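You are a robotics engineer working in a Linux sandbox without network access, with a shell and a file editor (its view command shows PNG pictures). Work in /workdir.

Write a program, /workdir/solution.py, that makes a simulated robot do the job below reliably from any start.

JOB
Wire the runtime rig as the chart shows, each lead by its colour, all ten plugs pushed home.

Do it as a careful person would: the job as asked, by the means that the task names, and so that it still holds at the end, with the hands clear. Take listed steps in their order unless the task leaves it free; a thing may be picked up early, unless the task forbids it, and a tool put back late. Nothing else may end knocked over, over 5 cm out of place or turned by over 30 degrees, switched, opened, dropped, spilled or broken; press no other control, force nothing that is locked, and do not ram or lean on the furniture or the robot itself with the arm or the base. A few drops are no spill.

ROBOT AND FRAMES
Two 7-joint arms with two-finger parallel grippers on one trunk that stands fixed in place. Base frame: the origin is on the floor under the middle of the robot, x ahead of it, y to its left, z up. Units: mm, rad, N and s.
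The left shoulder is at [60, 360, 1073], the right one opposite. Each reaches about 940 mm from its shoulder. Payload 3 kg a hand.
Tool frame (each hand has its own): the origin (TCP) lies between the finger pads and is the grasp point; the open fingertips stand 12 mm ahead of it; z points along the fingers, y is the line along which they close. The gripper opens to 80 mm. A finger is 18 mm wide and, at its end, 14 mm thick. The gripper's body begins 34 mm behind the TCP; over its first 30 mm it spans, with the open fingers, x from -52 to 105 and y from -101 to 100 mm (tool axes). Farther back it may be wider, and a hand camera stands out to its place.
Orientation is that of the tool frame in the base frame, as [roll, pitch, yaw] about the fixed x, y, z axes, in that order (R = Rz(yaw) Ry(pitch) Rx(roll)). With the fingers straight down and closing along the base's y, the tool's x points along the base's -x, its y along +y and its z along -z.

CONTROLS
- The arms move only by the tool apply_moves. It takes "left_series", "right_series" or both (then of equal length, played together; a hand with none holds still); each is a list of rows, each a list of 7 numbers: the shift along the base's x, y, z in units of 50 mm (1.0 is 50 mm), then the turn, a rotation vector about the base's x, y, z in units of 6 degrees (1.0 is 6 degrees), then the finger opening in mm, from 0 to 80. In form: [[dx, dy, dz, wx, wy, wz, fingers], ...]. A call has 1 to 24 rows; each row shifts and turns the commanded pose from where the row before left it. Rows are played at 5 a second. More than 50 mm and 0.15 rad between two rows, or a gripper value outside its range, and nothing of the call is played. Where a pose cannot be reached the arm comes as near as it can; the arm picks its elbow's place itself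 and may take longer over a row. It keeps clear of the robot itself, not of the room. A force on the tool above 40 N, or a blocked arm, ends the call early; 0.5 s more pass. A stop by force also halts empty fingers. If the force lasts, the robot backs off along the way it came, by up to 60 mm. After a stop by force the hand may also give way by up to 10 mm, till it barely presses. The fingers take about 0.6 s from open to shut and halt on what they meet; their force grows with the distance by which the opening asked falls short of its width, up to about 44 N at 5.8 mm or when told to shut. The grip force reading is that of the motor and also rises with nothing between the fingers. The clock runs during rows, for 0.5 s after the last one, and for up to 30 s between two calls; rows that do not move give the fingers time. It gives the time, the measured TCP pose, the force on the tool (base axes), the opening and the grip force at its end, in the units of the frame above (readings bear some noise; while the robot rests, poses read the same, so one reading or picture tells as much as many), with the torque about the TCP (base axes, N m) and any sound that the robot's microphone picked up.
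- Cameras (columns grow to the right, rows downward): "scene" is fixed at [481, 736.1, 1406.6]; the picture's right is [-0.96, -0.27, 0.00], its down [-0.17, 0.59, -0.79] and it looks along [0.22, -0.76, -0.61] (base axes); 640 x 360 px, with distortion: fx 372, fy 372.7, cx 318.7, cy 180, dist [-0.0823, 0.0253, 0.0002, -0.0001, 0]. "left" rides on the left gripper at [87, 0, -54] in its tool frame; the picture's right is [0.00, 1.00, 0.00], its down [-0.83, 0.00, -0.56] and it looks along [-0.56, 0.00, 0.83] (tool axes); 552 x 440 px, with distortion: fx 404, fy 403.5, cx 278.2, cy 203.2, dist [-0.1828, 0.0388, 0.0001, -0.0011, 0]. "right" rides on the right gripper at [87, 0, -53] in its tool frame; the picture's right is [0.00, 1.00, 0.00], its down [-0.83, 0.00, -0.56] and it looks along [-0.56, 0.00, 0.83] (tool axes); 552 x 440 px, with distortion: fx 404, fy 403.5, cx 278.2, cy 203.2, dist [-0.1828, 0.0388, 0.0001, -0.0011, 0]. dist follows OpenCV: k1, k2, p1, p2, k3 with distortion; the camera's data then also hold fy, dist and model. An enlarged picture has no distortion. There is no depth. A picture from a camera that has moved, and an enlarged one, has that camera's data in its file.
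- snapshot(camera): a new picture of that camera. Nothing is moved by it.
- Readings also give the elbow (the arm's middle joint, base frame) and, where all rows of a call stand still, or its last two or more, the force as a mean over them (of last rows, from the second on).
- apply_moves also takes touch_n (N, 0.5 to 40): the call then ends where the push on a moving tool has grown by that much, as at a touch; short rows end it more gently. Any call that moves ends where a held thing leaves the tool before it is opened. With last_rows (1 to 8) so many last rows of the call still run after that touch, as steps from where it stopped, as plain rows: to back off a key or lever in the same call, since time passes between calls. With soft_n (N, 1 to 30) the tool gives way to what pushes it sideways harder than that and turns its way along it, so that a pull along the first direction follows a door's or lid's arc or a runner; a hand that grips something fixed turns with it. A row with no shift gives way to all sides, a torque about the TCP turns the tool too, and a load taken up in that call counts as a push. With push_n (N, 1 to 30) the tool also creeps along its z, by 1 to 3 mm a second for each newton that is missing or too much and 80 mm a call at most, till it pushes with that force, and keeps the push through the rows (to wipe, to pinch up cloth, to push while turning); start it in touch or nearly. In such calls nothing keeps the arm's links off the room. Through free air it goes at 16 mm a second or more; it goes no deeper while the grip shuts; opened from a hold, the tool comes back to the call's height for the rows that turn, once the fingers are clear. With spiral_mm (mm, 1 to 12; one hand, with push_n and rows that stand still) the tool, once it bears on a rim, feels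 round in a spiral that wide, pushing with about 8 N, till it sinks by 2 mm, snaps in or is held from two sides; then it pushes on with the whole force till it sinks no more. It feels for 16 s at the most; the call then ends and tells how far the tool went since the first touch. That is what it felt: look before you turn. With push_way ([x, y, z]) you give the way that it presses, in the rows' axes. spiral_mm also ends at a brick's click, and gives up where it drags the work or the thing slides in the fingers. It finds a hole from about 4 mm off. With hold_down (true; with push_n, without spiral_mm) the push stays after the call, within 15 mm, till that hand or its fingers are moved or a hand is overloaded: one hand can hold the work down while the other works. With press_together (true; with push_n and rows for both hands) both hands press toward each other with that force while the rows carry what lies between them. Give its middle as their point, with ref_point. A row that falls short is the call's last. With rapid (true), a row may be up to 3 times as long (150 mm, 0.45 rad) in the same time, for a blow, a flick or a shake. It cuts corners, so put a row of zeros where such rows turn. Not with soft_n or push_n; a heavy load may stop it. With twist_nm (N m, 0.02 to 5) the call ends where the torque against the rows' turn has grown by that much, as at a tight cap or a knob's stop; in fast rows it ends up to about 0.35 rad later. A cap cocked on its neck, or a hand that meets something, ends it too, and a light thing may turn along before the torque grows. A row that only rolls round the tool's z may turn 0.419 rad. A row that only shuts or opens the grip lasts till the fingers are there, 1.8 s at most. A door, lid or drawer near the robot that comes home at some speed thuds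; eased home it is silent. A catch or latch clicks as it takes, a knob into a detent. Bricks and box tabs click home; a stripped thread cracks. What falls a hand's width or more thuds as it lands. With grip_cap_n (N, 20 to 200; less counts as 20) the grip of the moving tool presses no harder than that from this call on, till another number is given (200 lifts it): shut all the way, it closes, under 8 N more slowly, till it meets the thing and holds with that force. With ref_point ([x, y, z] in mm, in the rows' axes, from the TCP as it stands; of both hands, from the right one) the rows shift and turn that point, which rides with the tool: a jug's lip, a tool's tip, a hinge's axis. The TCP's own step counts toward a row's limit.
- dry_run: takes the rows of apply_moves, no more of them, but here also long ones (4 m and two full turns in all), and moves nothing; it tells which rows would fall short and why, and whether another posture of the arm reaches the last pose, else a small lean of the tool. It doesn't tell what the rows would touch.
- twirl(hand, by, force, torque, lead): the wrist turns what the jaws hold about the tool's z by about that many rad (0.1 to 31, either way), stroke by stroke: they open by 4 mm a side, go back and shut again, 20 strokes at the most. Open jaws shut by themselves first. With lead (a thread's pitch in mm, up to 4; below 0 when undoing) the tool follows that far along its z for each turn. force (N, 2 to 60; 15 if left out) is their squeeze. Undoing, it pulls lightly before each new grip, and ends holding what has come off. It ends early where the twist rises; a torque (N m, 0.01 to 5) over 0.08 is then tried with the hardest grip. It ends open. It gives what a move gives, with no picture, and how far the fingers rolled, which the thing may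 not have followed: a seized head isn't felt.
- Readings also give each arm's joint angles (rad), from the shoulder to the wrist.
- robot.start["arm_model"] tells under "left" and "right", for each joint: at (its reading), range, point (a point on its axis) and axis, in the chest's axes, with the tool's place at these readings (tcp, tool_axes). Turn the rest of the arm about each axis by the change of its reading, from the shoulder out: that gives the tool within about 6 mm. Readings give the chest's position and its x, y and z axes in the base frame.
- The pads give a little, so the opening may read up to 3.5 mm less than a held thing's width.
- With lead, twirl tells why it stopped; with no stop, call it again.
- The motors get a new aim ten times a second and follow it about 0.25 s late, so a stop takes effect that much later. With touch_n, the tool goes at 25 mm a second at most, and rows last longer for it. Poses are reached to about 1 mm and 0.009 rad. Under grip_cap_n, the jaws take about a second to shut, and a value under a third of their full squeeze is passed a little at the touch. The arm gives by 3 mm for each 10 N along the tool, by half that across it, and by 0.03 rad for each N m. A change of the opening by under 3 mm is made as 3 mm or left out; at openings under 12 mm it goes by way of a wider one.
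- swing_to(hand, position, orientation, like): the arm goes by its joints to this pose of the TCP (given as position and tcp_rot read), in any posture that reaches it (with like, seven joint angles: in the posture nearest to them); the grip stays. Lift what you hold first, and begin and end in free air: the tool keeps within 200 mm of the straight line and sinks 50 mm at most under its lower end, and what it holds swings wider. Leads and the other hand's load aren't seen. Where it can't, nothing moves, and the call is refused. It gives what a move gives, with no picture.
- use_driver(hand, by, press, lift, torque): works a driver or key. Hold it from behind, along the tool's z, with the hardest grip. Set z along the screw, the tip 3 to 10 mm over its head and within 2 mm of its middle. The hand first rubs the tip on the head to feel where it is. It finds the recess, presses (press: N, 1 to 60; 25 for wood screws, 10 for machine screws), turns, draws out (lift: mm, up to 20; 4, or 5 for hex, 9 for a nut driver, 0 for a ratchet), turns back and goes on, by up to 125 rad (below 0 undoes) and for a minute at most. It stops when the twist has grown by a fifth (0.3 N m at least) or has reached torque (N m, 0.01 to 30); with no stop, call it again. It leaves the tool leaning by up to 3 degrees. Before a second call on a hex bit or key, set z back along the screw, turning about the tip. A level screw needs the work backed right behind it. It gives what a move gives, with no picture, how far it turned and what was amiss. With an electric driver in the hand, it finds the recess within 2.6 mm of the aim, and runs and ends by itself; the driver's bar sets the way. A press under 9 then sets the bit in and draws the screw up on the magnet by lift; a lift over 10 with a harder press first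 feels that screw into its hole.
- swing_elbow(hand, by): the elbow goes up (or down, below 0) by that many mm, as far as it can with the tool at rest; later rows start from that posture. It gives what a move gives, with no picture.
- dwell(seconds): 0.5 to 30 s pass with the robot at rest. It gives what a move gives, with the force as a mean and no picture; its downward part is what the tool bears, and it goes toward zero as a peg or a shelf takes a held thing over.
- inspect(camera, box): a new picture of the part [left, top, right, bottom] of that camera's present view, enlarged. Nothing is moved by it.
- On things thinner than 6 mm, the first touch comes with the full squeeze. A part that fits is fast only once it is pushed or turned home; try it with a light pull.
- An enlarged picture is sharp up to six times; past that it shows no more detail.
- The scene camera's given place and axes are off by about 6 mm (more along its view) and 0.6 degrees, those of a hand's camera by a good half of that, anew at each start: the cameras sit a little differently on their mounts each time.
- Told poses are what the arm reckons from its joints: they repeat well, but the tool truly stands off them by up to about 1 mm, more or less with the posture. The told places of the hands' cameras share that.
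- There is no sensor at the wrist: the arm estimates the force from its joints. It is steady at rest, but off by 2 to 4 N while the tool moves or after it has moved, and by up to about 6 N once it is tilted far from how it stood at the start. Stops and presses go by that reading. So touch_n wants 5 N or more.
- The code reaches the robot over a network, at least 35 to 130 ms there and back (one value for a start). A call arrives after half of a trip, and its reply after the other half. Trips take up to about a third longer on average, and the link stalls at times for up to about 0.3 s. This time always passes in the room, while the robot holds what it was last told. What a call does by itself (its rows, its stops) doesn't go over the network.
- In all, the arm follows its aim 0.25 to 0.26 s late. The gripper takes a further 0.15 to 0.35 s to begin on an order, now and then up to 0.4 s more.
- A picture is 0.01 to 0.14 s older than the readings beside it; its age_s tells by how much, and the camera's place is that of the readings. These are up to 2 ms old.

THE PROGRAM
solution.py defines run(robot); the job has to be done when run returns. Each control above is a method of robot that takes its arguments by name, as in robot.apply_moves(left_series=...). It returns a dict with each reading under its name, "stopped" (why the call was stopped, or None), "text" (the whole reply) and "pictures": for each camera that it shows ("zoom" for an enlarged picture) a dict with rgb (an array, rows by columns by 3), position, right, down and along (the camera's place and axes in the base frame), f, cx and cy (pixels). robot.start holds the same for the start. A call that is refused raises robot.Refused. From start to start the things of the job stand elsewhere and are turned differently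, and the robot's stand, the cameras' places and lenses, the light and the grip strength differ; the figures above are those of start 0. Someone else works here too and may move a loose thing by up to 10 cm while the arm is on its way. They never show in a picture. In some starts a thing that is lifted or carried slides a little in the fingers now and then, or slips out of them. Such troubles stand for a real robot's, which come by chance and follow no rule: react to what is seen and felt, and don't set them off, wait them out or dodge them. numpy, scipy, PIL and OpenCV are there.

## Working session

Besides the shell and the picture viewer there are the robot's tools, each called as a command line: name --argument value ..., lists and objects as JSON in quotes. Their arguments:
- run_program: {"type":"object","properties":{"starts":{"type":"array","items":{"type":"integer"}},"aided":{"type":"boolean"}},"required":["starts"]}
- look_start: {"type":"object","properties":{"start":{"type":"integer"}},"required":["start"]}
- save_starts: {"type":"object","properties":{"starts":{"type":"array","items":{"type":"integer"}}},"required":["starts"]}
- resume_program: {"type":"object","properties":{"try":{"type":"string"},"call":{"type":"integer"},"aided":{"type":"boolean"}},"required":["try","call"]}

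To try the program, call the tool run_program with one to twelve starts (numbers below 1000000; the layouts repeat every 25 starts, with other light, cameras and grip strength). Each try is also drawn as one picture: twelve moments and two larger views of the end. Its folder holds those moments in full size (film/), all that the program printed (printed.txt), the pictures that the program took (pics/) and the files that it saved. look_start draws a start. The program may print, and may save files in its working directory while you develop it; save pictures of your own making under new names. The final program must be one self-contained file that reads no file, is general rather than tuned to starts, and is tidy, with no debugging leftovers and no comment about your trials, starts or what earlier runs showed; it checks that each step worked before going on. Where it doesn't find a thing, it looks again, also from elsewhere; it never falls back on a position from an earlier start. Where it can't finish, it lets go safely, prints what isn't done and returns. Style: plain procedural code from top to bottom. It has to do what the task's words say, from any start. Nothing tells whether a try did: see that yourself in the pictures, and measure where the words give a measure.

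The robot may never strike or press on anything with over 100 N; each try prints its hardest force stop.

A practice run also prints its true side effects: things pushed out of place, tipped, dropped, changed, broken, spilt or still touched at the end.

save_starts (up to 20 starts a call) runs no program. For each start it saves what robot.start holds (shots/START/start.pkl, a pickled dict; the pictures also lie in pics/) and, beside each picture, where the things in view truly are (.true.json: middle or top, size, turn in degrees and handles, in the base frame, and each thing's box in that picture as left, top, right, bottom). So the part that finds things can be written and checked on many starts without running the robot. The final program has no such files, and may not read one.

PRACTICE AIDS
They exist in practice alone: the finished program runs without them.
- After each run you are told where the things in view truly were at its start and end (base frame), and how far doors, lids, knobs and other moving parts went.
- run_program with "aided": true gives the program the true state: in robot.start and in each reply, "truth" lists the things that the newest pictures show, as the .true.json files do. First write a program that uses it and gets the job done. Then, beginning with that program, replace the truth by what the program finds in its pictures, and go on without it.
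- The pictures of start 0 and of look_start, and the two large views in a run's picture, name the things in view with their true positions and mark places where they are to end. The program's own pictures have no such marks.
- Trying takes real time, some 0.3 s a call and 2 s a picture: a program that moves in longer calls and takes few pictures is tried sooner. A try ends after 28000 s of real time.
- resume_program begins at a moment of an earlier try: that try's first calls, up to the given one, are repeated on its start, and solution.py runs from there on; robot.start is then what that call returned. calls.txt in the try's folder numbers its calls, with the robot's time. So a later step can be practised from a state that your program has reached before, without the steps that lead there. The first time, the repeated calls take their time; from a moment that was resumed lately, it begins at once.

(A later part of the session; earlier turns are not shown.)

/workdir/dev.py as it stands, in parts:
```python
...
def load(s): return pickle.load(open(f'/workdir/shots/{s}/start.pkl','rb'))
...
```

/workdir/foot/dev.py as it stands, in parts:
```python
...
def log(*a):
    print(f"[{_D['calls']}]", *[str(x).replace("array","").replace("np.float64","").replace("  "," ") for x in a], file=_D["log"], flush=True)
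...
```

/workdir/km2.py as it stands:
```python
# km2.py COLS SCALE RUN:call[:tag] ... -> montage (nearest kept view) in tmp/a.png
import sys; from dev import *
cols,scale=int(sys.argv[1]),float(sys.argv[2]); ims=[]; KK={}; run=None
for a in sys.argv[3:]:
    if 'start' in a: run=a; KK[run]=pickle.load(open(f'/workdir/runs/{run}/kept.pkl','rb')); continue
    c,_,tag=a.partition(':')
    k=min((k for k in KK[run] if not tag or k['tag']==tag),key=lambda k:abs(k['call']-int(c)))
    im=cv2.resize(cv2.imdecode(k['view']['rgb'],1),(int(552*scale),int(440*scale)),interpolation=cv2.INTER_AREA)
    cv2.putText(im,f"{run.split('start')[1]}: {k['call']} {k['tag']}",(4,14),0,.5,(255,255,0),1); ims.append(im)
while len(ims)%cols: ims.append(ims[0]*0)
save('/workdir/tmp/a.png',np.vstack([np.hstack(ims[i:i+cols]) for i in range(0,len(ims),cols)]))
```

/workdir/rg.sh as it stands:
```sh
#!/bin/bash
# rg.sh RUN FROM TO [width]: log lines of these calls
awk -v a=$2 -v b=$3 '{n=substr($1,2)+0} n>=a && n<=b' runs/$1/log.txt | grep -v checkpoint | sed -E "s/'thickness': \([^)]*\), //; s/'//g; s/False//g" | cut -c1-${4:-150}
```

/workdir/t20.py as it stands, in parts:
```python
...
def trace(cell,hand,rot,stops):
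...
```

```bash
cd /workdir; python3 ev.py '039*'; grep -h "AFTER DRAG" runs/039*/log.txt | awk '{gsub(/[][]/,""); if ($5*$5+$6*$6>9 || $7*$7>2) print}' | head -20; grep -H "!!\|SECOND LOOK" runs/039*/log.txt | cut -c1-150; python3 km2.py 4 0.68 039_start326 600:final 603:final 039_start331 725:final 728:final 039_start329 835:final 838:final 039_start333 980:final 983:final
```

```text
039:326 r r b b y Ry(277) Ry~(302) Ry~(327) Sy* y w w g Rg~(516) Tg(536) Tg(560) Tg(580) g 
039:327 Sb r r b <b y Ty(246) Ty(267) <y Sg w X(395) X(411) Tw(432) <w g Rg~(563) g 
039:329 Sb r r b b y y w w g Rg~*(420) Tg(440) Tg(476) Tg(497) Tg(517) Tg(538) Tg(558) Tg(586) Tg(610) Tg(663) Tg(688) Tg(713) Tg(734) Sg g p
039:331 Sb r <r b Tb(190) b Sw y y w Sw w Tg(433) <g Tg(493) Tg(514) Tg(535) Sg# Tg(578) Tg(612) Tg(632) Sg Sg g 
039:332 r r b <b y Ry~(263) Ry(285) Sy<# w w g g 
039:333 r r b b y y w Tw(326) w Tg(393) <g Tg(459) Tg(484) Tg(509) Sg# ~*X(564) Tg(595) Tg(621) Tg(649) p Tw(732) Tw(760) <w Tg(832) Tg(851) Tg(876) Sg Tg(929) Tg(951) <g 
039:335 Sb r r b b y y Sg w w g Tg(466) Tg(493) g 
039:336 Sb Sb Sb r r b Tb(257) Tb(277) <b y y w w Tg(491) <g Tg(553) g 
039:338 Sb r r b b y y Sg w w g Tg(414) Tg(434) ~<g 
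039:339 Sb r r b b y y Sg w w ~X(441) ~X(462) ~<g ~X(533) ~X(557) Rg~(592) ~X(613) Sg< ~X(666) Sg g 
039:341 r r b b Fw w w y Ty(356) y <g Rg(471) g 
039:345 Sb r r <pb Sb b y <y w w g g 
497 AFTER DRAG logger -3. -2.2 -0.4
578 AFTER DRAG logger -1.6 -3.1 1.5
929 AFTER DRAG logger -2.9 5.6 -3.6
255 AFTER DRAG supply -0.2 0.6 -1.8
runs/039_start326/log.txt:[348] !! heard: thud
runs/039_start329/log.txt:[413] !! STOP apply_moves stopped in row 5 (right hand): the force on the tool passed its limit at 40 N (the readings are fr
runs/039_start333/log.txt:[564] !! heard: pop
```

View /workdir/tmp/a.png

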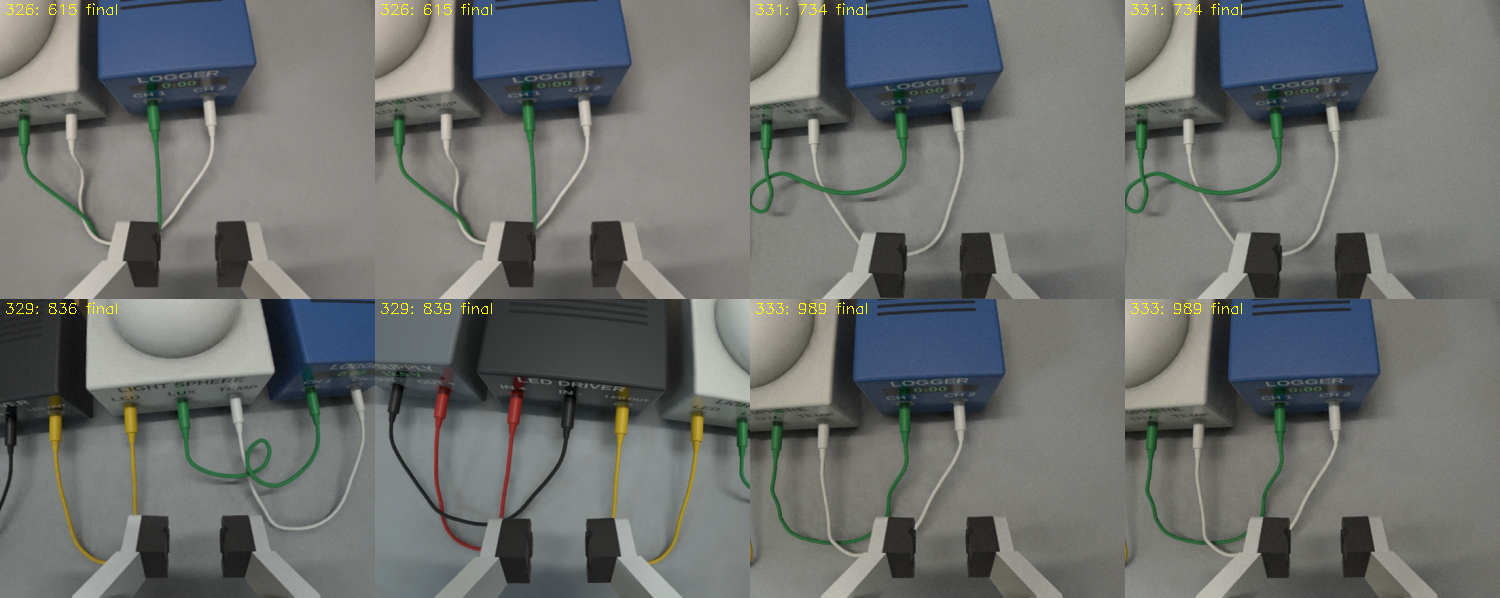

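```bash
cd /workdir && ./rg.sh 039_start329 400 800 200 | grep -E "DRAG g|dragged|shut|SHIFT|STOP|not near|SWEEP"; echo; ./rg.sh 039_start332 235 400 200 | grep -v "foreign\|  push\|pad \|lettering\|down "
```

```text
[401] SWEEP [((246.17442811410754), 0)]
[410] shut 0.0 [4.2, 1.1, -0.9] 0.4
[411] dragged [-21.9 -0.4  2.3] True
[413] !! STOP apply_moves stopped in row 5 (right hand): the force on the tool passed its limit at 40 N (the readings are from after the stop); th
[424] DRAG green [[716.4, -351.7, -86.6, 79.7]] {tilt: 0.38, back: 107.0, skew: 0.35, opening: 30.76, cost: 25.93, pull: [-15.0, 37.0], hand: right}
[431] shut 1.9 [3.1, 1.6, 1.1] 0.7
[432] dragged [-14.4 36.5  6.3] 
[460] DRAG green [[752.3, -295.3, -38.7, 61.3]] {tilt: 0.77, back: 62.0, skew: 0.0, opening: 23.5, cost: 9.56, pull: [-40.0, 3.0], hand: right}
[467] shut 2.3 [3.3, -0.7, 0.2] 0.5
[468] dragged [-39.4  3.4  5.9] 
[480] DRAG green [[763.3, -279.4, -17.1, 79.7]] {tilt: 0.38, back: 152.0, skew: -0.35, opening: 30.76, cost: 12.33, pull: [-36.0, -17.0], hand: right}
[487] shut 2.3 [2.2, 0.5, -0.7] 0.3
[488] dragged [-28.5 -14.9  5.9] True
[501] DRAG green [[751.7, -291.7, -10.5, 84.8]] {tilt: 0.0, back: 167.0, skew: 3.14, opening: 23.5, cost: 11.64, pull: [3.0, -60.0], hand: right}
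[508] shut 3.0 [2.0, 1.3, 0.3] 0.4
[509] dragged [ 3.4 -59.4  5.2] 
[521] DRAG green [[757.3, -297.0, 2.3, 65.9]] {tilt: 0.0, back: 152.0, skew: 0.0, opening: 23.5, cost: 14.42, pull: [-29.0, -27.0], hand: right}
[528] shut 3.0 [1.7, 0.6, 1.1] 0.2
[529] dragged [-19.1 -19.  4.8] True
[542] DRAG green [[753.2, -294.4, 3.9, 75.5]] {tilt: 0.38, back: 182.0, skew: 3.14, opening: 23.5, cost: 15.05, pull: [33.0, -50.0], hand: right}
[549] shut 2.3 [3.0, 1.0, -0.3] 0.3
[550] dragged [ 34.1 -49.3  4.8] 
[570] DRAG green [[756.6, -310.4, 1.9, 77.7]] {tilt: 0.0, back: 77.0, skew: 3.14, opening: 17.5, cost: 13.63, pull: [-36.0, 18.0], hand: right}
[577] shut 3.0 [1.6, 0.0, -1.4] 0.3
[578] dragged [-36.2 17.9  3.8] 
[594] DRAG green [[752.5, -303.7, -12.6, 66.1]] {tilt: 0.77, back: 182.0, skew: 3.14, opening: 23.5, cost: 21.24, pull: [29.0, -52.0], hand: right}
[601] shut 2.3 [4.1, 0.3, 0.1] 0.2
[602] dragged [ 29.8 -52.3  6. ] 
[646] DRAG green [[742.1, -303.8, -26.3, 57.1]] {tilt: 0.0, back: 152.0, skew: 3.14, opening: 23.5, cost: 18.74, pull: [-19.0, -35.0], hand: right}
[653] shut 3.0 [3.0, -0.3, 0.6] 0.4
[654] dragged [-12.6 -31.3  7.4] True
[671] DRAG green [[757.4, -302.1, -12.5, 66.8]] {tilt: 0.0, back: 152.0, skew: 0.0, opening: 23.5, cost: 19.62, pull: [-31.0, -26.0], hand: right}
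[678] shut 2.7 [1.8, 0.3, 0.3] -0.2
[679] dragged [-18.7 -17.8  5.9] True
[696] DRAG green [[755.2, -302.7, -5.4, 70.5]] {tilt: 0.38, back: 77.0, skew: 0.0, opening: 23.5, cost: 23.24, pull: [-32.0, 24.0], hand: right}
[703] shut 3.0 [3.1, -0.5, 4.5] 2.2
[704] dragged [-2.5 3.7 5.9] True
[717] DRAG green [[758.0, -287.4, 6.7, 82.6]] {tilt: 0.77, back: 62.0, skew: 0.0, opening: 23.5, cost: 19.99, pull: [-36.0, 17.0], hand: right}
[725] shut 2.3 [4.3, -1.2, -0.4] 0.1
[726] dragged [-35.1 17.1  6. ] 
[738] SHIFT green [[550.5, -221.2, 162.2, 86.4]] {tilt: 0.0, back: 15.0, skew: 3.14, opening: 23.5, cost: 5.01, hand: right, aim: [675.0, -175.0, 753.0]}
[746] shut 9.9 [1.6, 1.2, -0.3] 0.0
[766] shut 10.3 [1.2, 0.4, 1.8] 0.4

[237] left [-0.2, 3.5, 0.3]
[237] PLUGGED yellow (sphere, LED) 279.6
[242] seek yellow 72 [[740.1, 79.1, -66.5, 88.6]] true []
[242] plan yellow (driver, LED OUT) 0.0 [[740.1, 79.1, -66.5, 88.6]] None
[242] DRAG yellow [[740.1, 79.1, -66.5, 88.6]] {tilt: 0.77, back: 15.0, skew: 0.0, rise: 6.0, opening: 0.0, pull: [-65.0, 0.0], cost: 10.02, hand: left}
[244] SWEEP [((9.600084130183477), -32), ((10.800009293969513), -36), ((12.000009141061899), -40)]
[253] shut 0.0 [-0.6, 0.9, 0.0] 0.4
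[254] dragged [-64.5 -0.2  0.3] 
[258] left drag [-1.3, 0.4, -1.5]
[260] AFTER DRAG driver [0.4 0.7 0.1]
[263] AFTER DRAG sphere [1.6 0.3 0.1]
[263] MISS
[268] seek yellow 79 [[698.1, 75.1, -91.3, 87.5]] true []
[268] plan yellow (driver, LED OUT) 0.0 [[698.1, 75.1, -91.3, 87.5]] None
[268] DRAG yellow [[698.1, 75.1, -91.3, 87.5]] {tilt: 0.77, back: 15.0, skew: 0.0, rise: 0.0, opening: 0.0, pull: [-65.0, 0.0], cost: 7.49, hand: left}
[275] shut 0.0 [-0.4, 1.1, 1.4] 0.1
[276] dragged [-64.  -0.1  0.9] 
[280] left drag [-1.2, 0.9, -1.0]
[282] AFTER DRAG driver [ 1.1 1. -0. ]
[285] AFTER DRAG sphere [-0.1 0.  0. ]
[285] MISS
[290] seek yellow 75 [[649.3, 76.6, -108.1, 75.4]] true []
[290] plan yellow (driver, LED OUT) 0.0 [[649.3, 76.6, -108.1, 75.4]] {tilt: 0.56, back: 26.0, skew: 0.56, opening: 37.9, cost: 52.43, roll: 0.0, hand: left}
[290] SHIFT yellow [[649.3, 76.6, -108.1, 75.4]] {tilt: 0.0, back: 15.0, skew: 3.14, opening: 18.5, cost: 5.57, hand: left, aim: [676.0, 88.0, 753.0]}
[293] close [[647.5, 72.7, -106.7, 72.4], [647.5, 72.6, -106.7, 72.4]] true []
[293] replan {tilt: 0.0, back: 4.0, skew: 3.14, opening: 24.5, cost: 4.66, hand: left, aim: [687.0, 88.0, 753.0]}
[298] shut 11.2 [9.3, -4.5, 3.3] 2.7
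[298] DRAW 6.0
[311] seek yellow 77 [] true []
[315] seek yellow 167 [] true []
[320] seek yellow -13 [] true []
[325] seek yellow 77 [] true []
[329] seek yellow 77 [] true []
[333] seek yellow 327 [] true []
[343] seek yellow -173 [] true []
[348] seek yellow 373 [] true []
[362] seek yellow -292 [] true []
[378] seek white -98 [[699.4, -131.0, -5.4, 74.6], [706.5, -65.2, -5.6, 69.2]] true []
[378] plan white (logger, CH 2) 0.0 [[699.4, -131.0, -5.4, 74.6]] {tilt: 0.77, back: 23.0, skew: 0.0, opening: 23.5, cost: 0.01, roll: 0.0, hand: right}
[378] plan white (sphere, TEMP) 3.7 [[706.5, -65.2, -5.6, 69.2]] None
[381] close [[698.3, -131.2, -5.6, 66.4], [698.3, -131.2, -5.6, 66.4]] true []
[381] replan {tilt: 0.77, back: 23.0, skew: 0.0, opening: 23.5, cost: 0.02, roll: 0.0, hand: right}
[386] shut 9.6 [-1.0, 2.5, 0.5] 0.4
[394] shoulder [ 22.3  0. -10.8] true []
[394] socket (logger, CH 2) [ 789.3 -259.7 782. ] [ 789.3 -231.7  -0.1] [] force [-2.1, 2.0, 1.7]
```

```bash
cd /workdir && ./rg.sh 039_start332 296 312 200;  python3 km2.py 3 0.9 039_start332 290:seek 293:close 302:lifted 311:seek 315:seek 320:seek 325:seek 329:seek 700:seek
```

```text
[296] down [ 0.8 -0.8 2.5] [1.4, -0.9, 6.6] 
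[298] shut 11.2 [9.3, -4.5, 3.3] 2.7
[298] DRAW 6.0
[302] foreign 0.0 [np.int32(19)]
[311] seek yellow 77 [] true []
```

View /workdir/tmp/a.png

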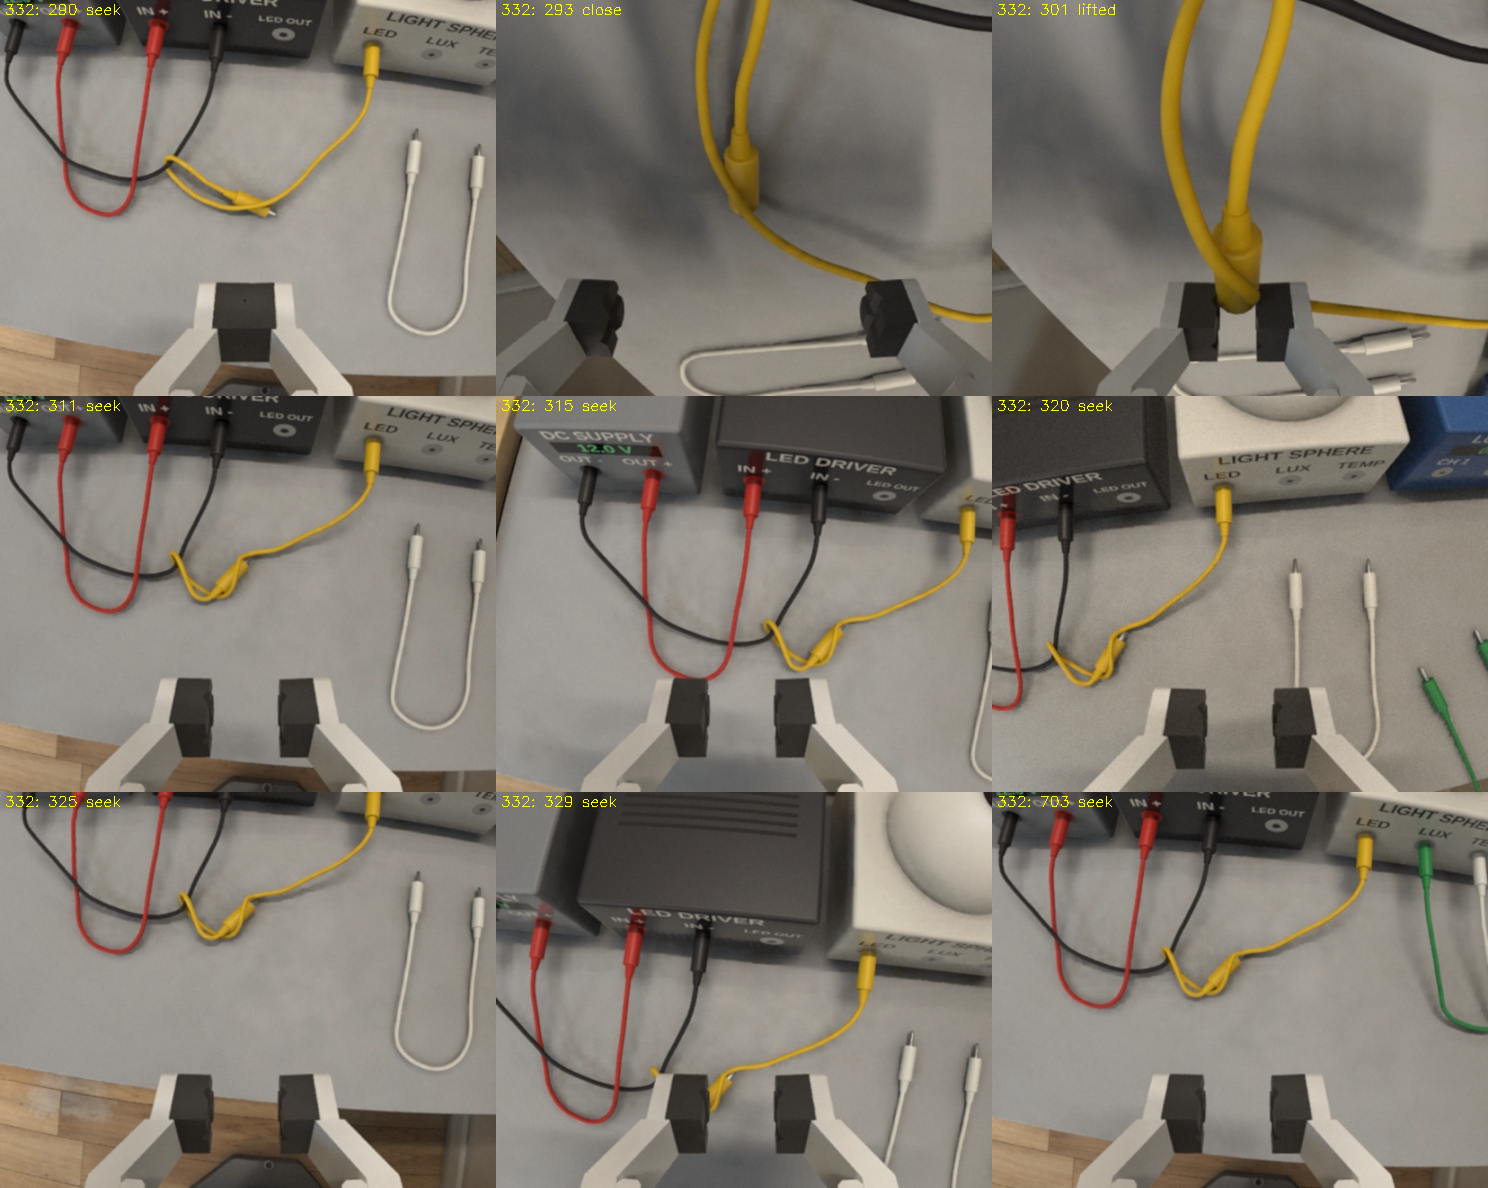

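```bash
cd /workdir && python3 km2.py 4 0.68 039_start329 397:seek 411:dragged 424:seek 460:seek 480:seek 501:seek 521:seek 542:seek 570:seek 594:seek 646:seek 671:seek 696:seek 717:seek 726:dragged 738:seek; ./rg.sh 039_start329 330 424 200 | grep -v "foreign\|  push\|pad \|lettering\|shoulder"
```

```text
[330] close [[744.5, -284.6, -1.8, 62.9], [744.6, -284.6, -1.9, 62.8]] true []
[330] replan {tilt: 0.77, back: 23.0, skew: 0.0, opening: 23.5, cost: 0.01, roll: 0.0, hand: right}
[333] down [-0.1 0.2 0.1] [4.1, -0.4, -1.3] 
[335] shut 10.3 [4.3, -0.4, -1.0] 0.0
[342] socket (logger, CH 2) [ 789.8 -360.1 782. ] [ 789.8 -332.1  0. ] [] force [3.5, 0.2, 0.7]
[357] left [3.6, 0.0, -1.7]
[357] PLUGGED white (logger, CH 2) 406.0
[365] seek green -352 [[626.7, -382.5, -25.3, 91.0], [655.2, -322.8, -25.1, 70.8]] true []
[365] plan green (sphere, LUX) 0.0 [[655.2, -322.8, -25.1, 70.8]] {tilt: 0.77, back: 23.0, skew: 0.0, opening: 17.5, cost: 45.97, roll: 0.0, hand: right}
[365] plan green (logger, CH 1) 9.4 [[626.7, -382.5, -25.3, 91.0]] {tilt: 0.77, back: 23.0, skew: 0.0, opening: 23.5, cost: 0.06, roll: 0.0, hand: right}
[368] close [[626.9, -381.6, -25.2, 93.0], [626.9, -381.6, -25.2, 92.9]] true []
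[368] replan {tilt: 0.77, back: 23.0, skew: 0.0, opening: 23.5, cost: 0.2, roll: 0.0, hand: right}
[371] down [-0.  0.2 0.2] [2.0, 0.6, -0.2] 
[373] shut 9.9 [1.9, 0.7, -0.2] 0.4
[380] socket (logger, CH 1) [ 790.1 -305.  782. ] [ 790.3 -333.   0.3] [] force [3.4, -0.9, -0.6]
[394] left [4.6, 0.2, -0.9]
[394] PLUGGED green (logger, CH 1) 455.5
[398] seek green -323 [[722.9, -343.0, -76.1, 86.5]] true []
[398] plan green (sphere, LUX) 0.0 [[722.9, -343.0, -76.1, 86.5]] None
[398] DRAG green [[722.9, -343.0, -76.1, 86.5]] {tilt: 0.77, back: 15.0, skew: 0.0, rise: 0.0, opening: 0.0, pull: [-65.0, -0.0], cost: 7.34, hand: right}
[401] SWEEP [((246.17442811410754), 0)]
[408] down [-0. -0.2 0.2] [4.3, 1.3, -0.7] 
[410] shut 0.0 [4.2, 1.1, -0.9] 0.4
[411] dragged [-21.9 -0.4  2.3] True
[413] !! STOP apply_moves stopped in row 5 (right hand): the force on the tool passed its limit at 40 N (the readings are from after the stop); th
[416] left drag [5.0, -0.1, -0.7]
[418] AFTER DRAG sphere [1. 0.4 0.1]
[420] AFTER DRAG logger [0.2 0.5 0.4]
[420] MISS
[424] seek green -343 [[716.4, -351.7, -86.6, 79.7]] true []
[424] plan green (sphere, LUX) 0.0 [[716.4, -351.7, -86.6, 79.7]] None
[424] DRAG green [[716.4, -351.7, -86.6, 79.7]] {tilt: 0.38, back: 107.0, skew: 0.35, opening: 30.76, cost: 25.93, pull: [-15.0, 37.0], hand: right}
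```

View /workdir/tmp/a.png

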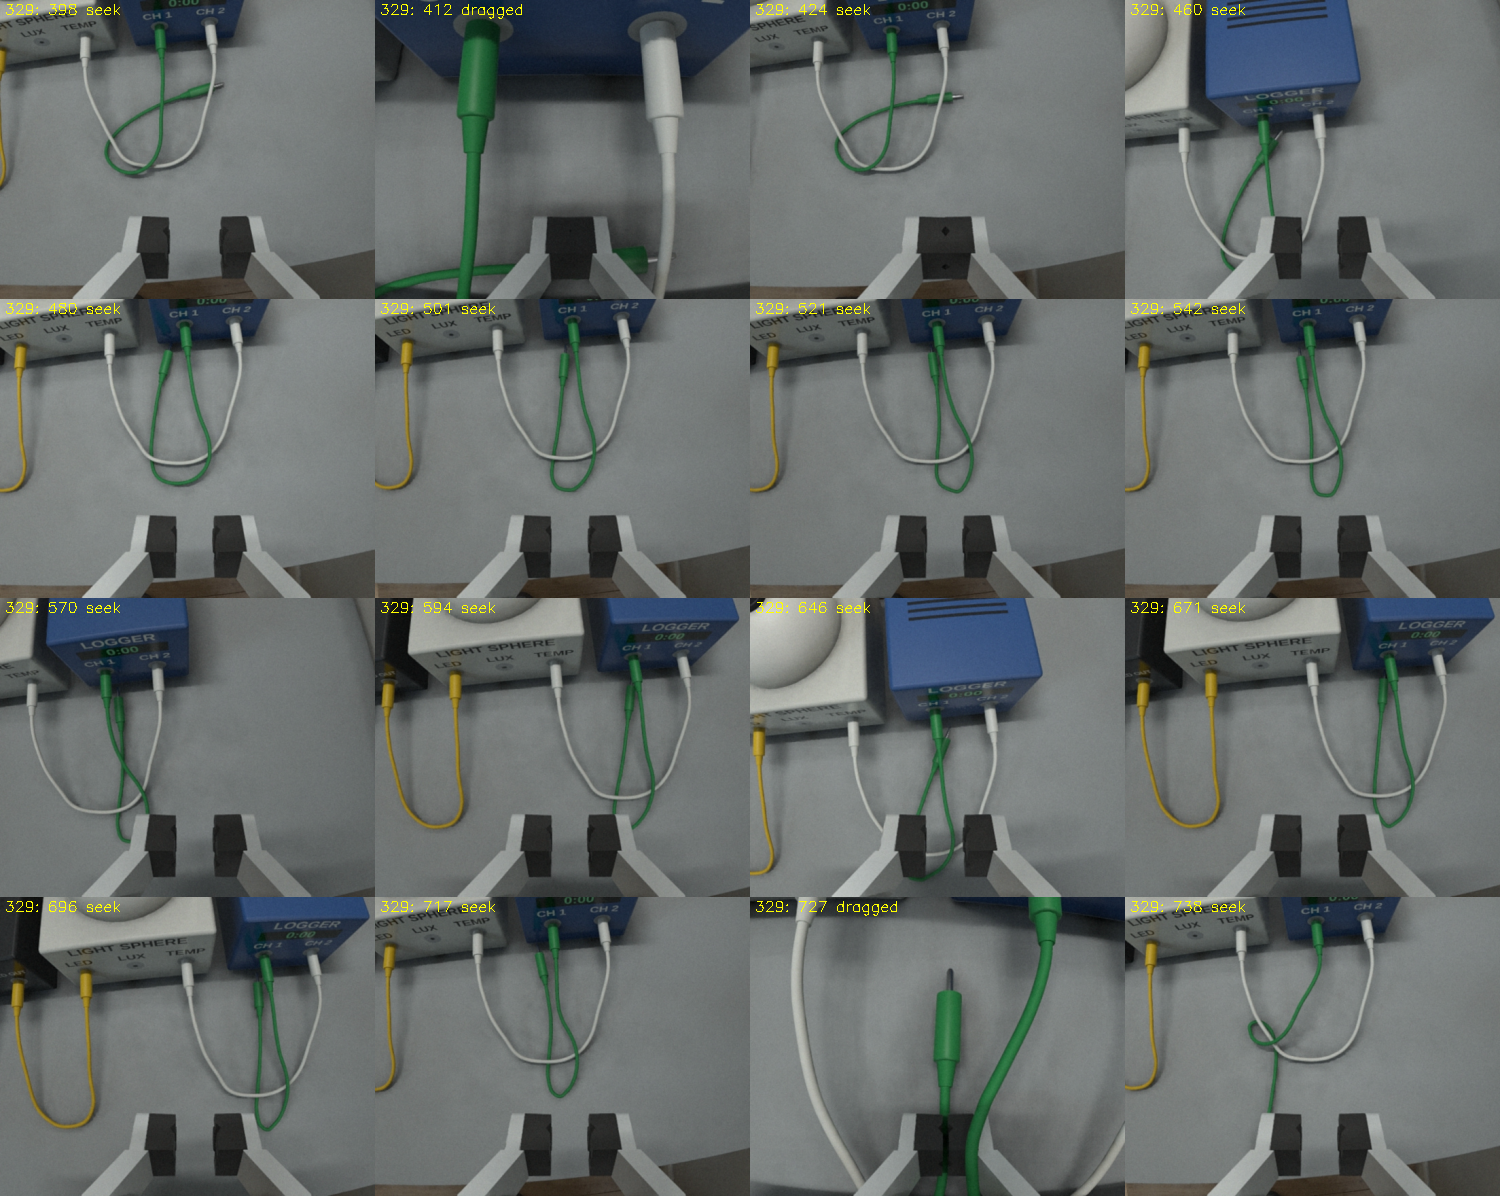

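```bash
cd /workdir && cat > t67.py <<'EOF'
# effect of tugs: displacement of the plug against the pull
import glob,re,ast,sys,numpy as np,collections
rows=[]
for f in sorted(glob.glob('runs/0[2-9][0-9]_start*/log.txt')):
    n=int(f.split('/')[1][:3])
    if n<24: continue
    L=open(f).read().split('\n')
    for i,l in enumerate(L):
        m=re.match(r'\[(\d+)\] DRAG (\w+) (\[\[.*?\]\]) (\{.*\})',l)
        if not m: continue
        g=ast.literal_eval(m[4]); p=np.array(ast.literal_eval(m[3])[0])
        d=next((x for x in L[i+1:i+8] if 'dragged' in x or 'MISS' in x),'')
        if 'dragged' not in d: continue
        went=np.array([float(x) for x in re.search(r'dragged \[(.*?)\]',d)[1].split()])[:2]
        nxt=[re.match(r'\[(\d+)\] plan %s .*? (\[\[.*?\]\])'%m[2],x) for x in L[i+1:i+60]]
        nxt=[x for x in nxt if x]
        if not nxt: continue
        Q=[np.array(ast.literal_eval(x[2])[0]) for x in nxt if x[1]==nxt[0][1]]
        q=min(Q,key=lambda q:np.linalg.norm(q[:2]-p[:2]-went))
        back=-(q[:2]-p[:2])@[np.cos(np.radians(p[2])),np.sin(np.radians(p[2]))]
        rows.append((n,'rise' in g,g['back'],np.linalg.norm(went),np.linalg.norm(q[:2]-p[:2]),back,'True' in d,f.split('/')[1][-3:],m[1],g['tilt']))
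for name,sel in (('old',lambda r:r[0]<39),('new',lambda r:r[0]>=39)):
    for lo,hi in ((50,70),(70,100),(100,130),(130,200)):
        R=[r for r in rows if sel(r) and not r[1] and lo<r[2]<=hi and not r[6]]
        if R: print(name,lo,hi,len(R),'pull',round(np.mean([r[3] for r in R])),'moved',np.percentile([r[4] for r in R],(25,50,75)).round(),'drawn back',np.percentile([r[5] for r in R],(25,50,75)).round())
    R=[r for r in rows if sel(r) and r[1] and not r[6]]
    print(name,'rake',len(R),np.percentile([r[4] for r in R],(25,50,75)).round(), 'stopped',sum(r[6] for r in rows if sel(r)),'of',sum(1 for r in rows if sel(r)))
EOF
python3 t67.py; for r in 331 333 326; do echo $r; ./rg.sh 039_start$r 320 1000 190 | grep -E "DRAG [gwy]|dragged|SHIFT|STOP|not near|PLUGGED|heard|PRESS|MISSING" | sed 's/opening: [0-9.]*, //; s/, hand: right//'; done
```

```text
old 50 70 43 pull 54 moved [38. 56. 62.] drawn back [34. 50. 57.]
old 70 100 32 pull 69 moved [44. 78. 94.] drawn back [37. 72. 82.]
old 100 130 26 pull 85 moved [ 59.  82. 100.] drawn back [50. 79. 97.]
old 130 200 29 pull 74 moved [27. 40. 61.] drawn back [15. 35. 57.]
old rake 20 [54. 59. 69.] stopped 35 of 185
new 50 70 15 pull 53 moved [27. 39. 56.] drawn back [26. 36. 47.]
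new 70 100 8 pull 78 moved [62. 78. 82.] drawn back [20. 72. 75.]
new 100 130 9 pull 56 moved [28. 40. 67.] drawn back [11. 39. 54.]
new 130 200 10 pull 73 moved [21. 47. 62.] drawn back [ 1. 42. 59.]
new rake 4 [41. 46. 52.] stopped 13 of 59
331
[350] PLUGGED white (logger, CH 2) 448.6
[354] SHIFT white [[672.9, -199.0, 41.9, 74.9]] {tilt: 0.0, back: 15.0, skew: 0.0, cost: 12.28, aim: [654.0, -155.0, 753.0]}
[408] PLUGGED white (sphere, TEMP) 521.8
[416] DRAG green [[677.9, -298.3, 24.4, 77.9]] {tilt: 0.0, back: 62.0, skew: 0.0, cost: 4.43, pull: [-40.0, 3.0]}
[424] dragged [-40.  2.6  6.1] 
[472] PLUGGED green (logger, CH 1) 614.8
[477] DRAG green [[701.7, -182.9, 30.0, 70.3]] {tilt: 0.0, back: 152.0, skew: 3.14, cost: 10.07, pull: [35.0, -99.0]}
[485] dragged [ 36.2 -97.1  5.7] 
[497] DRAG green [[666.5, -223.9, 75.8, 90.3]] {tilt: 0.0, back: 92.0, skew: 2.79, cost: 10.12, pull: [-71.0, -77.0]}
[505] dragged [-69.9 -76.5  6.8] 
[518] DRAG green [[622.6, -293.6, 69.4, 91.1]] {tilt: 0.0, back: 62.0, skew: 3.14, cost: 5.55, pull: [-43.0, -41.0]}
[526] dragged [-42.5 -41.7  5.1] 
[539] SHIFT green [[571.3, -323.9, 97.0, 91.1]] {tilt: 0.0, back: 15.0, skew: 3.14, cost: 6.86, aim: [653.0, -318.0, 753.0]}
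[562] DRAG green [[671.0, -308.7, -30.9, 80.0]] {tilt: 0.0, back: 107.0, skew: 0.0, cost: 6.39, pull: [-21.0, -56.0]}
[570] dragged [-18.6 -54.2  6.5] 
[593] DRAG green [[667.1, -295.3, -26.3, 67.7]] {tilt: 0.38, back: 62.0, skew: 0.0, cost: 6.23, pull: [-60.0, -2.0]}
[604] dragged [-59.9 -2.5  3.9] 
[616] DRAG green [[667.7, -305.3, -51.6, 82.8]] {tilt: 0.77, back: 92.0, skew: 0.0, cost: 8.37, pull: [-78.0, -18.0]}
[624] dragged [-76.3 -18.4  6.5] 
[636] SHIFT green [[621.2, -318.4, -83.8, 70.1]] {tilt: 0.0, back: 4.0, skew: 0.0, cost: 6.39, aim: [664.0, -158.0, 753.0]}
[677] SHIFT green [[668.5, -132.8, 32.8, 70.6]] {tilt: 0.38, back: 15.0, skew: 0.0, cost: 0.5, aim: [674.0, -117.0, 756.0]}
[731] PLUGGED green (sphere, LUX) 1020.4
333
[360] PLUGGED white (sphere, TEMP) 458.3
[371] DRAG green [[570.3, -238.5, 25.5, 79.8]] {tilt: 0.0, back: 62.0, skew: 0.0, cost: 4.33, pull: [-40.0, 2.0]}
[381] dragged [-39.5  1.8  5.4] 
[435] PLUGGED green (logger, CH 1) 558.9
[440] DRAG green [[586.2, -119.1, 41.0, 86.5]] {tilt: 0.0, back: 152.0, skew: 3.14, cost: 10.17, pull: [44.0, -95.0]}
[450] dragged [ 44.6 -94.  4.5] 
[464] DRAG green [[552.6, -173.3, 84.5, 89.8]] {tilt: 0.0, back: 92.0, skew: 2.79, cost: 12.53, pull: [-59.0, -87.0]}
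[473] dragged [-59. -85.3  6.4] 
[488] DRAG green [[519.3, -247.9, 77.8, 86.4]] {tilt: 0.0, back: 62.0, skew: 3.14, cost: 6.16, pull: [-37.0, -47.0]}
[498] dragged [-36.7 -46.6  5.1] 
[515] SHIFT green [[476.0, -284.2, 102.5, 90.0]] {tilt: 0.0, back: 15.0, skew: 3.14, cost: 6.54, aim: [555.0, -265.0, 753.0]}
[562] not near [ 2.5 -0.2 14.4] [4.4, 4.5, 0.9] None
[564] !! heard: pop
[572] DRAG green [[573.0, -236.4, -23.2, 88.4]] {tilt: 0.0, back: 107.0, skew: 0.0, cost: 8.11, pull: [-17.0, -78.0]}
[582] dragged [-12.9 -64.  5.3] True
[602] DRAG green [[559.1, -222.6, 13.3, 89.4]] {tilt: 0.38, back: 122.0, skew: 3.14, cost: 7.76, pull: [38.0, -47.0]}
[613] dragged [ 37.8 -46.8  5.6] 
[626] DRAG green [[558.6, -223.3, 33.4, 88.6]] {tilt: 0.0, back: 167.0, skew: 0.0, cost: 7.9, pull: [39.0, -9.0]}
[639] dragged [38.3 -8.8 4.8] 
[653] MISSING [(logger, CH 2)]
[653] PRESS (logger, CH 1)
[717] DRAG white [[635.7, -283.3, -34.0, 79.0]] {tilt: 0.77, back: 62.0, skew: 0.35, cost: 14.81, pull: [-60.0, 2.0]}
[725] dragged [-59.5  3.1  6.3] 
[740] DRAG white [[604.3, -268.7, -35.5, 67.5]] {tilt: 0.38, back: 62.0, skew: 0.0, cost: 10.37, pull: [-60.0, 7.0]}
[752] dragged [-59.9  6.4  5.3] 
[802] PLUGGED white (logger, CH 2) 1054.7
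[811] DRAG green [[566.8, -210.3, 3.2, 89.1]] {tilt: 0.77, back: 62.0, skew: 0.0, cost: 6.92, pull: [-60.0, -3.0]}
[823] dragged [-60.1 -4.  5.3] 
[837] DRAG green [[548.9, -204.8, 32.5, 81.6]] {tilt: 0.77, back: 122.0, skew: 3.14, cost: 8.72, pull: [12.0, -38.0]}
[845] dragged [ 12.1 -37.9  5.1] 
[855] DRAG green [[553.4, -233.0, 37.7, 80.0]] {tilt: 0.0, back: 167.0, skew: 3.14, cost: 6.75, pull: [23.0, 32.0]}
[865] dragged [23.6 32.8 5.2] 
[882] SHIFT green [[575.8, -208.1, 30.0, 88.9]] {tilt: 0.38, back: 15.0, skew: 0.0, cost: 9.15, aim: [575.0, -98.0, 756.0]}
[911] DRAG green [[582.0, -105.0, 0.0, 83.1]] {tilt: 0.0, back: 92.0, skew: 3.14, cost: 6.34, pull: [-60.0, -8.0]}
[920] dragged [-60.4 -7.3  5.8] 
[934] DRAG green [[561.5, -168.4, -10.5, 87.4]] {tilt: 0.0, back: 62.0, skew: 0.0, cost: 4.63, pull: [-58.0, -16.0]}
[942] dragged [-58.3 -15.3  5.8] 
[987] PLUGGED green (sphere, LUX) 1318.1
326
[331] SHIFT yellow [[591.8, -99.3, -112.4, 64.7]] {tilt: 0.0, back: 15.0, skew: 0.0, cost: 8.71, aim: [606.0, -136.0, 753.0]}
[348] !! heard: thud
[380] PLUGGED yellow (driver, LED OUT) 484.5
[417] PLUGGED white (logger, CH 2) 532.2
[454] PLUGGED white (sphere, TEMP) 574.0
[491] PLUGGED green (logger, CH 1) 626.5
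[495] DRAG green [[672.8, -392.6, -75.8, 82.9]] {tilt: 0.58, back: 15.0, skew: 0.0, rise: 6.0, pull: [-65.0, -0.0], cost: 9.86}
[507] dragged [-18.1 -0.2  1.1] True
[520] DRAG green [[654.2, -402.4, -94.3, 79.2]] {tilt: 0.38, back: 107.0, skew: 0.7, cost: 29.56, pull: [-9.0, 39.0]}
[528] dragged [-9.7 38.9 8.6] 
[544] DRAG green [[709.0, -342.7, -28.3, 75.5]] {tilt: 0.77, back: 62.0, skew: 0.0, cost: 10.52, pull: [-40.0, -2.0]}
[552] dragged [-39.5 -3.  5.2] 
[564] DRAG green [[714.5, -325.1, -16.7, 80.7]] {tilt: 0.0, back: 152.0, skew: 3.14, cost: 12.07, pull: [-35.0, -19.0]}
[572] dragged [-33.9 -19.5  4.1] 
[613] PLUGGED green (sphere, LUX) 814.5
```

```bash
cd /workdir && ./rg.sh 039_start333 515 572 200 | grep -v "  push\|pad \|lettering\|shoulder"; python3 km2.py 3 0.9 039_start333 514:seek 530:lifted 545:seek 550:close 561:swept 571:seek; cat > tr.py <<'EOF'
import pickle,sys,numpy as np
np.set_printoptions(precision=1,suppress=True)
run,h,a,b=sys.argv[1],sys.argv[2],int(sys.argv[3]),int(sys.argv[4])
for t in pickle.load(open(f'runs/{run}/trace.pkl','rb')):
    if h+'_position' in t and a<=t['call']<=b: print(t['call'],t['name'][:5],np.array(t[h+'_position']),np.array(t[h+'_tcp_rot']).round(2),np.array(t[h+'_force']),t[h+'_gripper_width'],'STOP'*bool(t['stopped']))
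EOF
python3 tr.py 039_start333 right 553 568
```

```text
[515] seek green -248 [[476.0, -284.2, 102.5, 90.0]] true []
[515] plan green (sphere, LUX) 0.0 [[476.0, -284.2, 102.5, 90.0]] None
[515] SHIFT green [[476.0, -284.2, 102.5, 90.0]] {tilt: 0.0, back: 15.0, skew: 3.14, opening: 23.5, cost: 6.54, hand: right, aim: [555.0, -265.0, 753.0]}
[521] close [[474.7, -281.9, 102.3, 79.7], [474.7, -281.8, 102.2, 79.7]] true []
[521] replan {tilt: 0.0, back: 15.0, skew: 3.14, opening: 23.5, cost: 6.78, hand: right, aim: [555.0, -265.0, 753.0]}
[524] down [ 0.5 -0.1 -0.4] [-1.6, -0.3, -0.8] 
[526] shut 9.8 [-1.7, -0.1, -0.6] -0.2
[529] foreign 0.0 [np.int32(19)]
[547] seek green -284 [[572.3, -256.1, -31.3, 75.6]] true []
[547] plan green (sphere, LUX) 0.0 [[572.3, -256.1, -31.3, 75.6]] {tilt: 0.66, back: 20.0, skew: 0.0, opening: 17.5, cost: 5.18, roll: 0.0, hand: right}
[554] close [[569.6, -255.6, -31.7, 85.7], [569.7, -255.6, -31.6, 85.7]] true []
[554] replan {tilt: 0.77, back: 23.0, skew: 0.0, opening: 23.5, cost: 44.58, roll: 0.0, hand: right}
[556] SWEEP [((16.240652758609293), 44), ((17.051202279003146), 40), ((19.76736265976751), -4)]
[562] not near [ 2.5 -0.2 14.4] [4.4, 4.5, 0.9] None
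[564] !! heard: pop
[564] MISS
[572] seek green -256 [[573.0, -236.4, -23.2, 88.4]] true []
[572] plan green (sphere, LUX) 0.0 [[573.0, -236.4, -23.2, 88.4]] {tilt: 0.66, back: 23.0, skew: 0.0, opening: 17.5, cost: 44.39, roll: 0.0, hand: right}
[572] DRAG green [[573.0, -236.4, -23.2, 88.4]] {tilt: 0.0, back: 107.0, skew: 0.0, opening: 23.5, cost: 8.11, pull: [-17.0, -78.0], hand: right}
553 swing [ 565.  -251.8  811. ] [ 3.1 -0.7 -0.5] [-2.8  2.5 -1.8] 75.7 
555 apply [ 565.  -251.9  811.1] [ 3.1 -0.7 -0.5] [-2.8  2.4 -1.8] 23.8 
556 swing [ 562.9 -251.6  811.1] [-3.1 -0.8 -0.6] [-2.1  1.3 -2.7] 23.8 
557 apply [ 585.8 -214.   806.2] [-3.1 -0.8 -0.6] [-2.4 -0.2 -2.8] 1.6 
558 apply [ 585.9 -214.   769.3] [-3.1 -0.8 -0.6] [-2.8  0.8 -0.8] 1.6 
559 apply [ 563.3 -251.8  769.2] [-3.1 -0.8 -0.6] [ 2.   3.2 -1.8] 1.2 
560 apply [ 565.3 -251.6  770.5] [-3.1 -0.8 -0.6] [4.4 4.5 0.9] 22.6 
563 apply [ 568.7 -250.6  771.7] [-3.1 -0.8 -0.6] [ 1.   4.  -2.2] 31.6 
564 apply [ 547.5 -243.   822.3] [-3.1 -0.8 -0.6] [-0.4  1.7 -2.8] 32.0 
565 swing [ 532.8 -240.5  899.4] [-3.1 -0.8 -0.4] [-0.8  1.6 -2.3] 32.0 
566 swing [ 490.9 -252.8  950.9] [-3.1 -0.8 -0.1] [-1.2  2.8 -2.7] 32.0 
568 swing [ 486.9 -237.8  955.9] [ 3.1 -0.7 -0.1] [-1.   1.3 -3.1] 32.0 
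```

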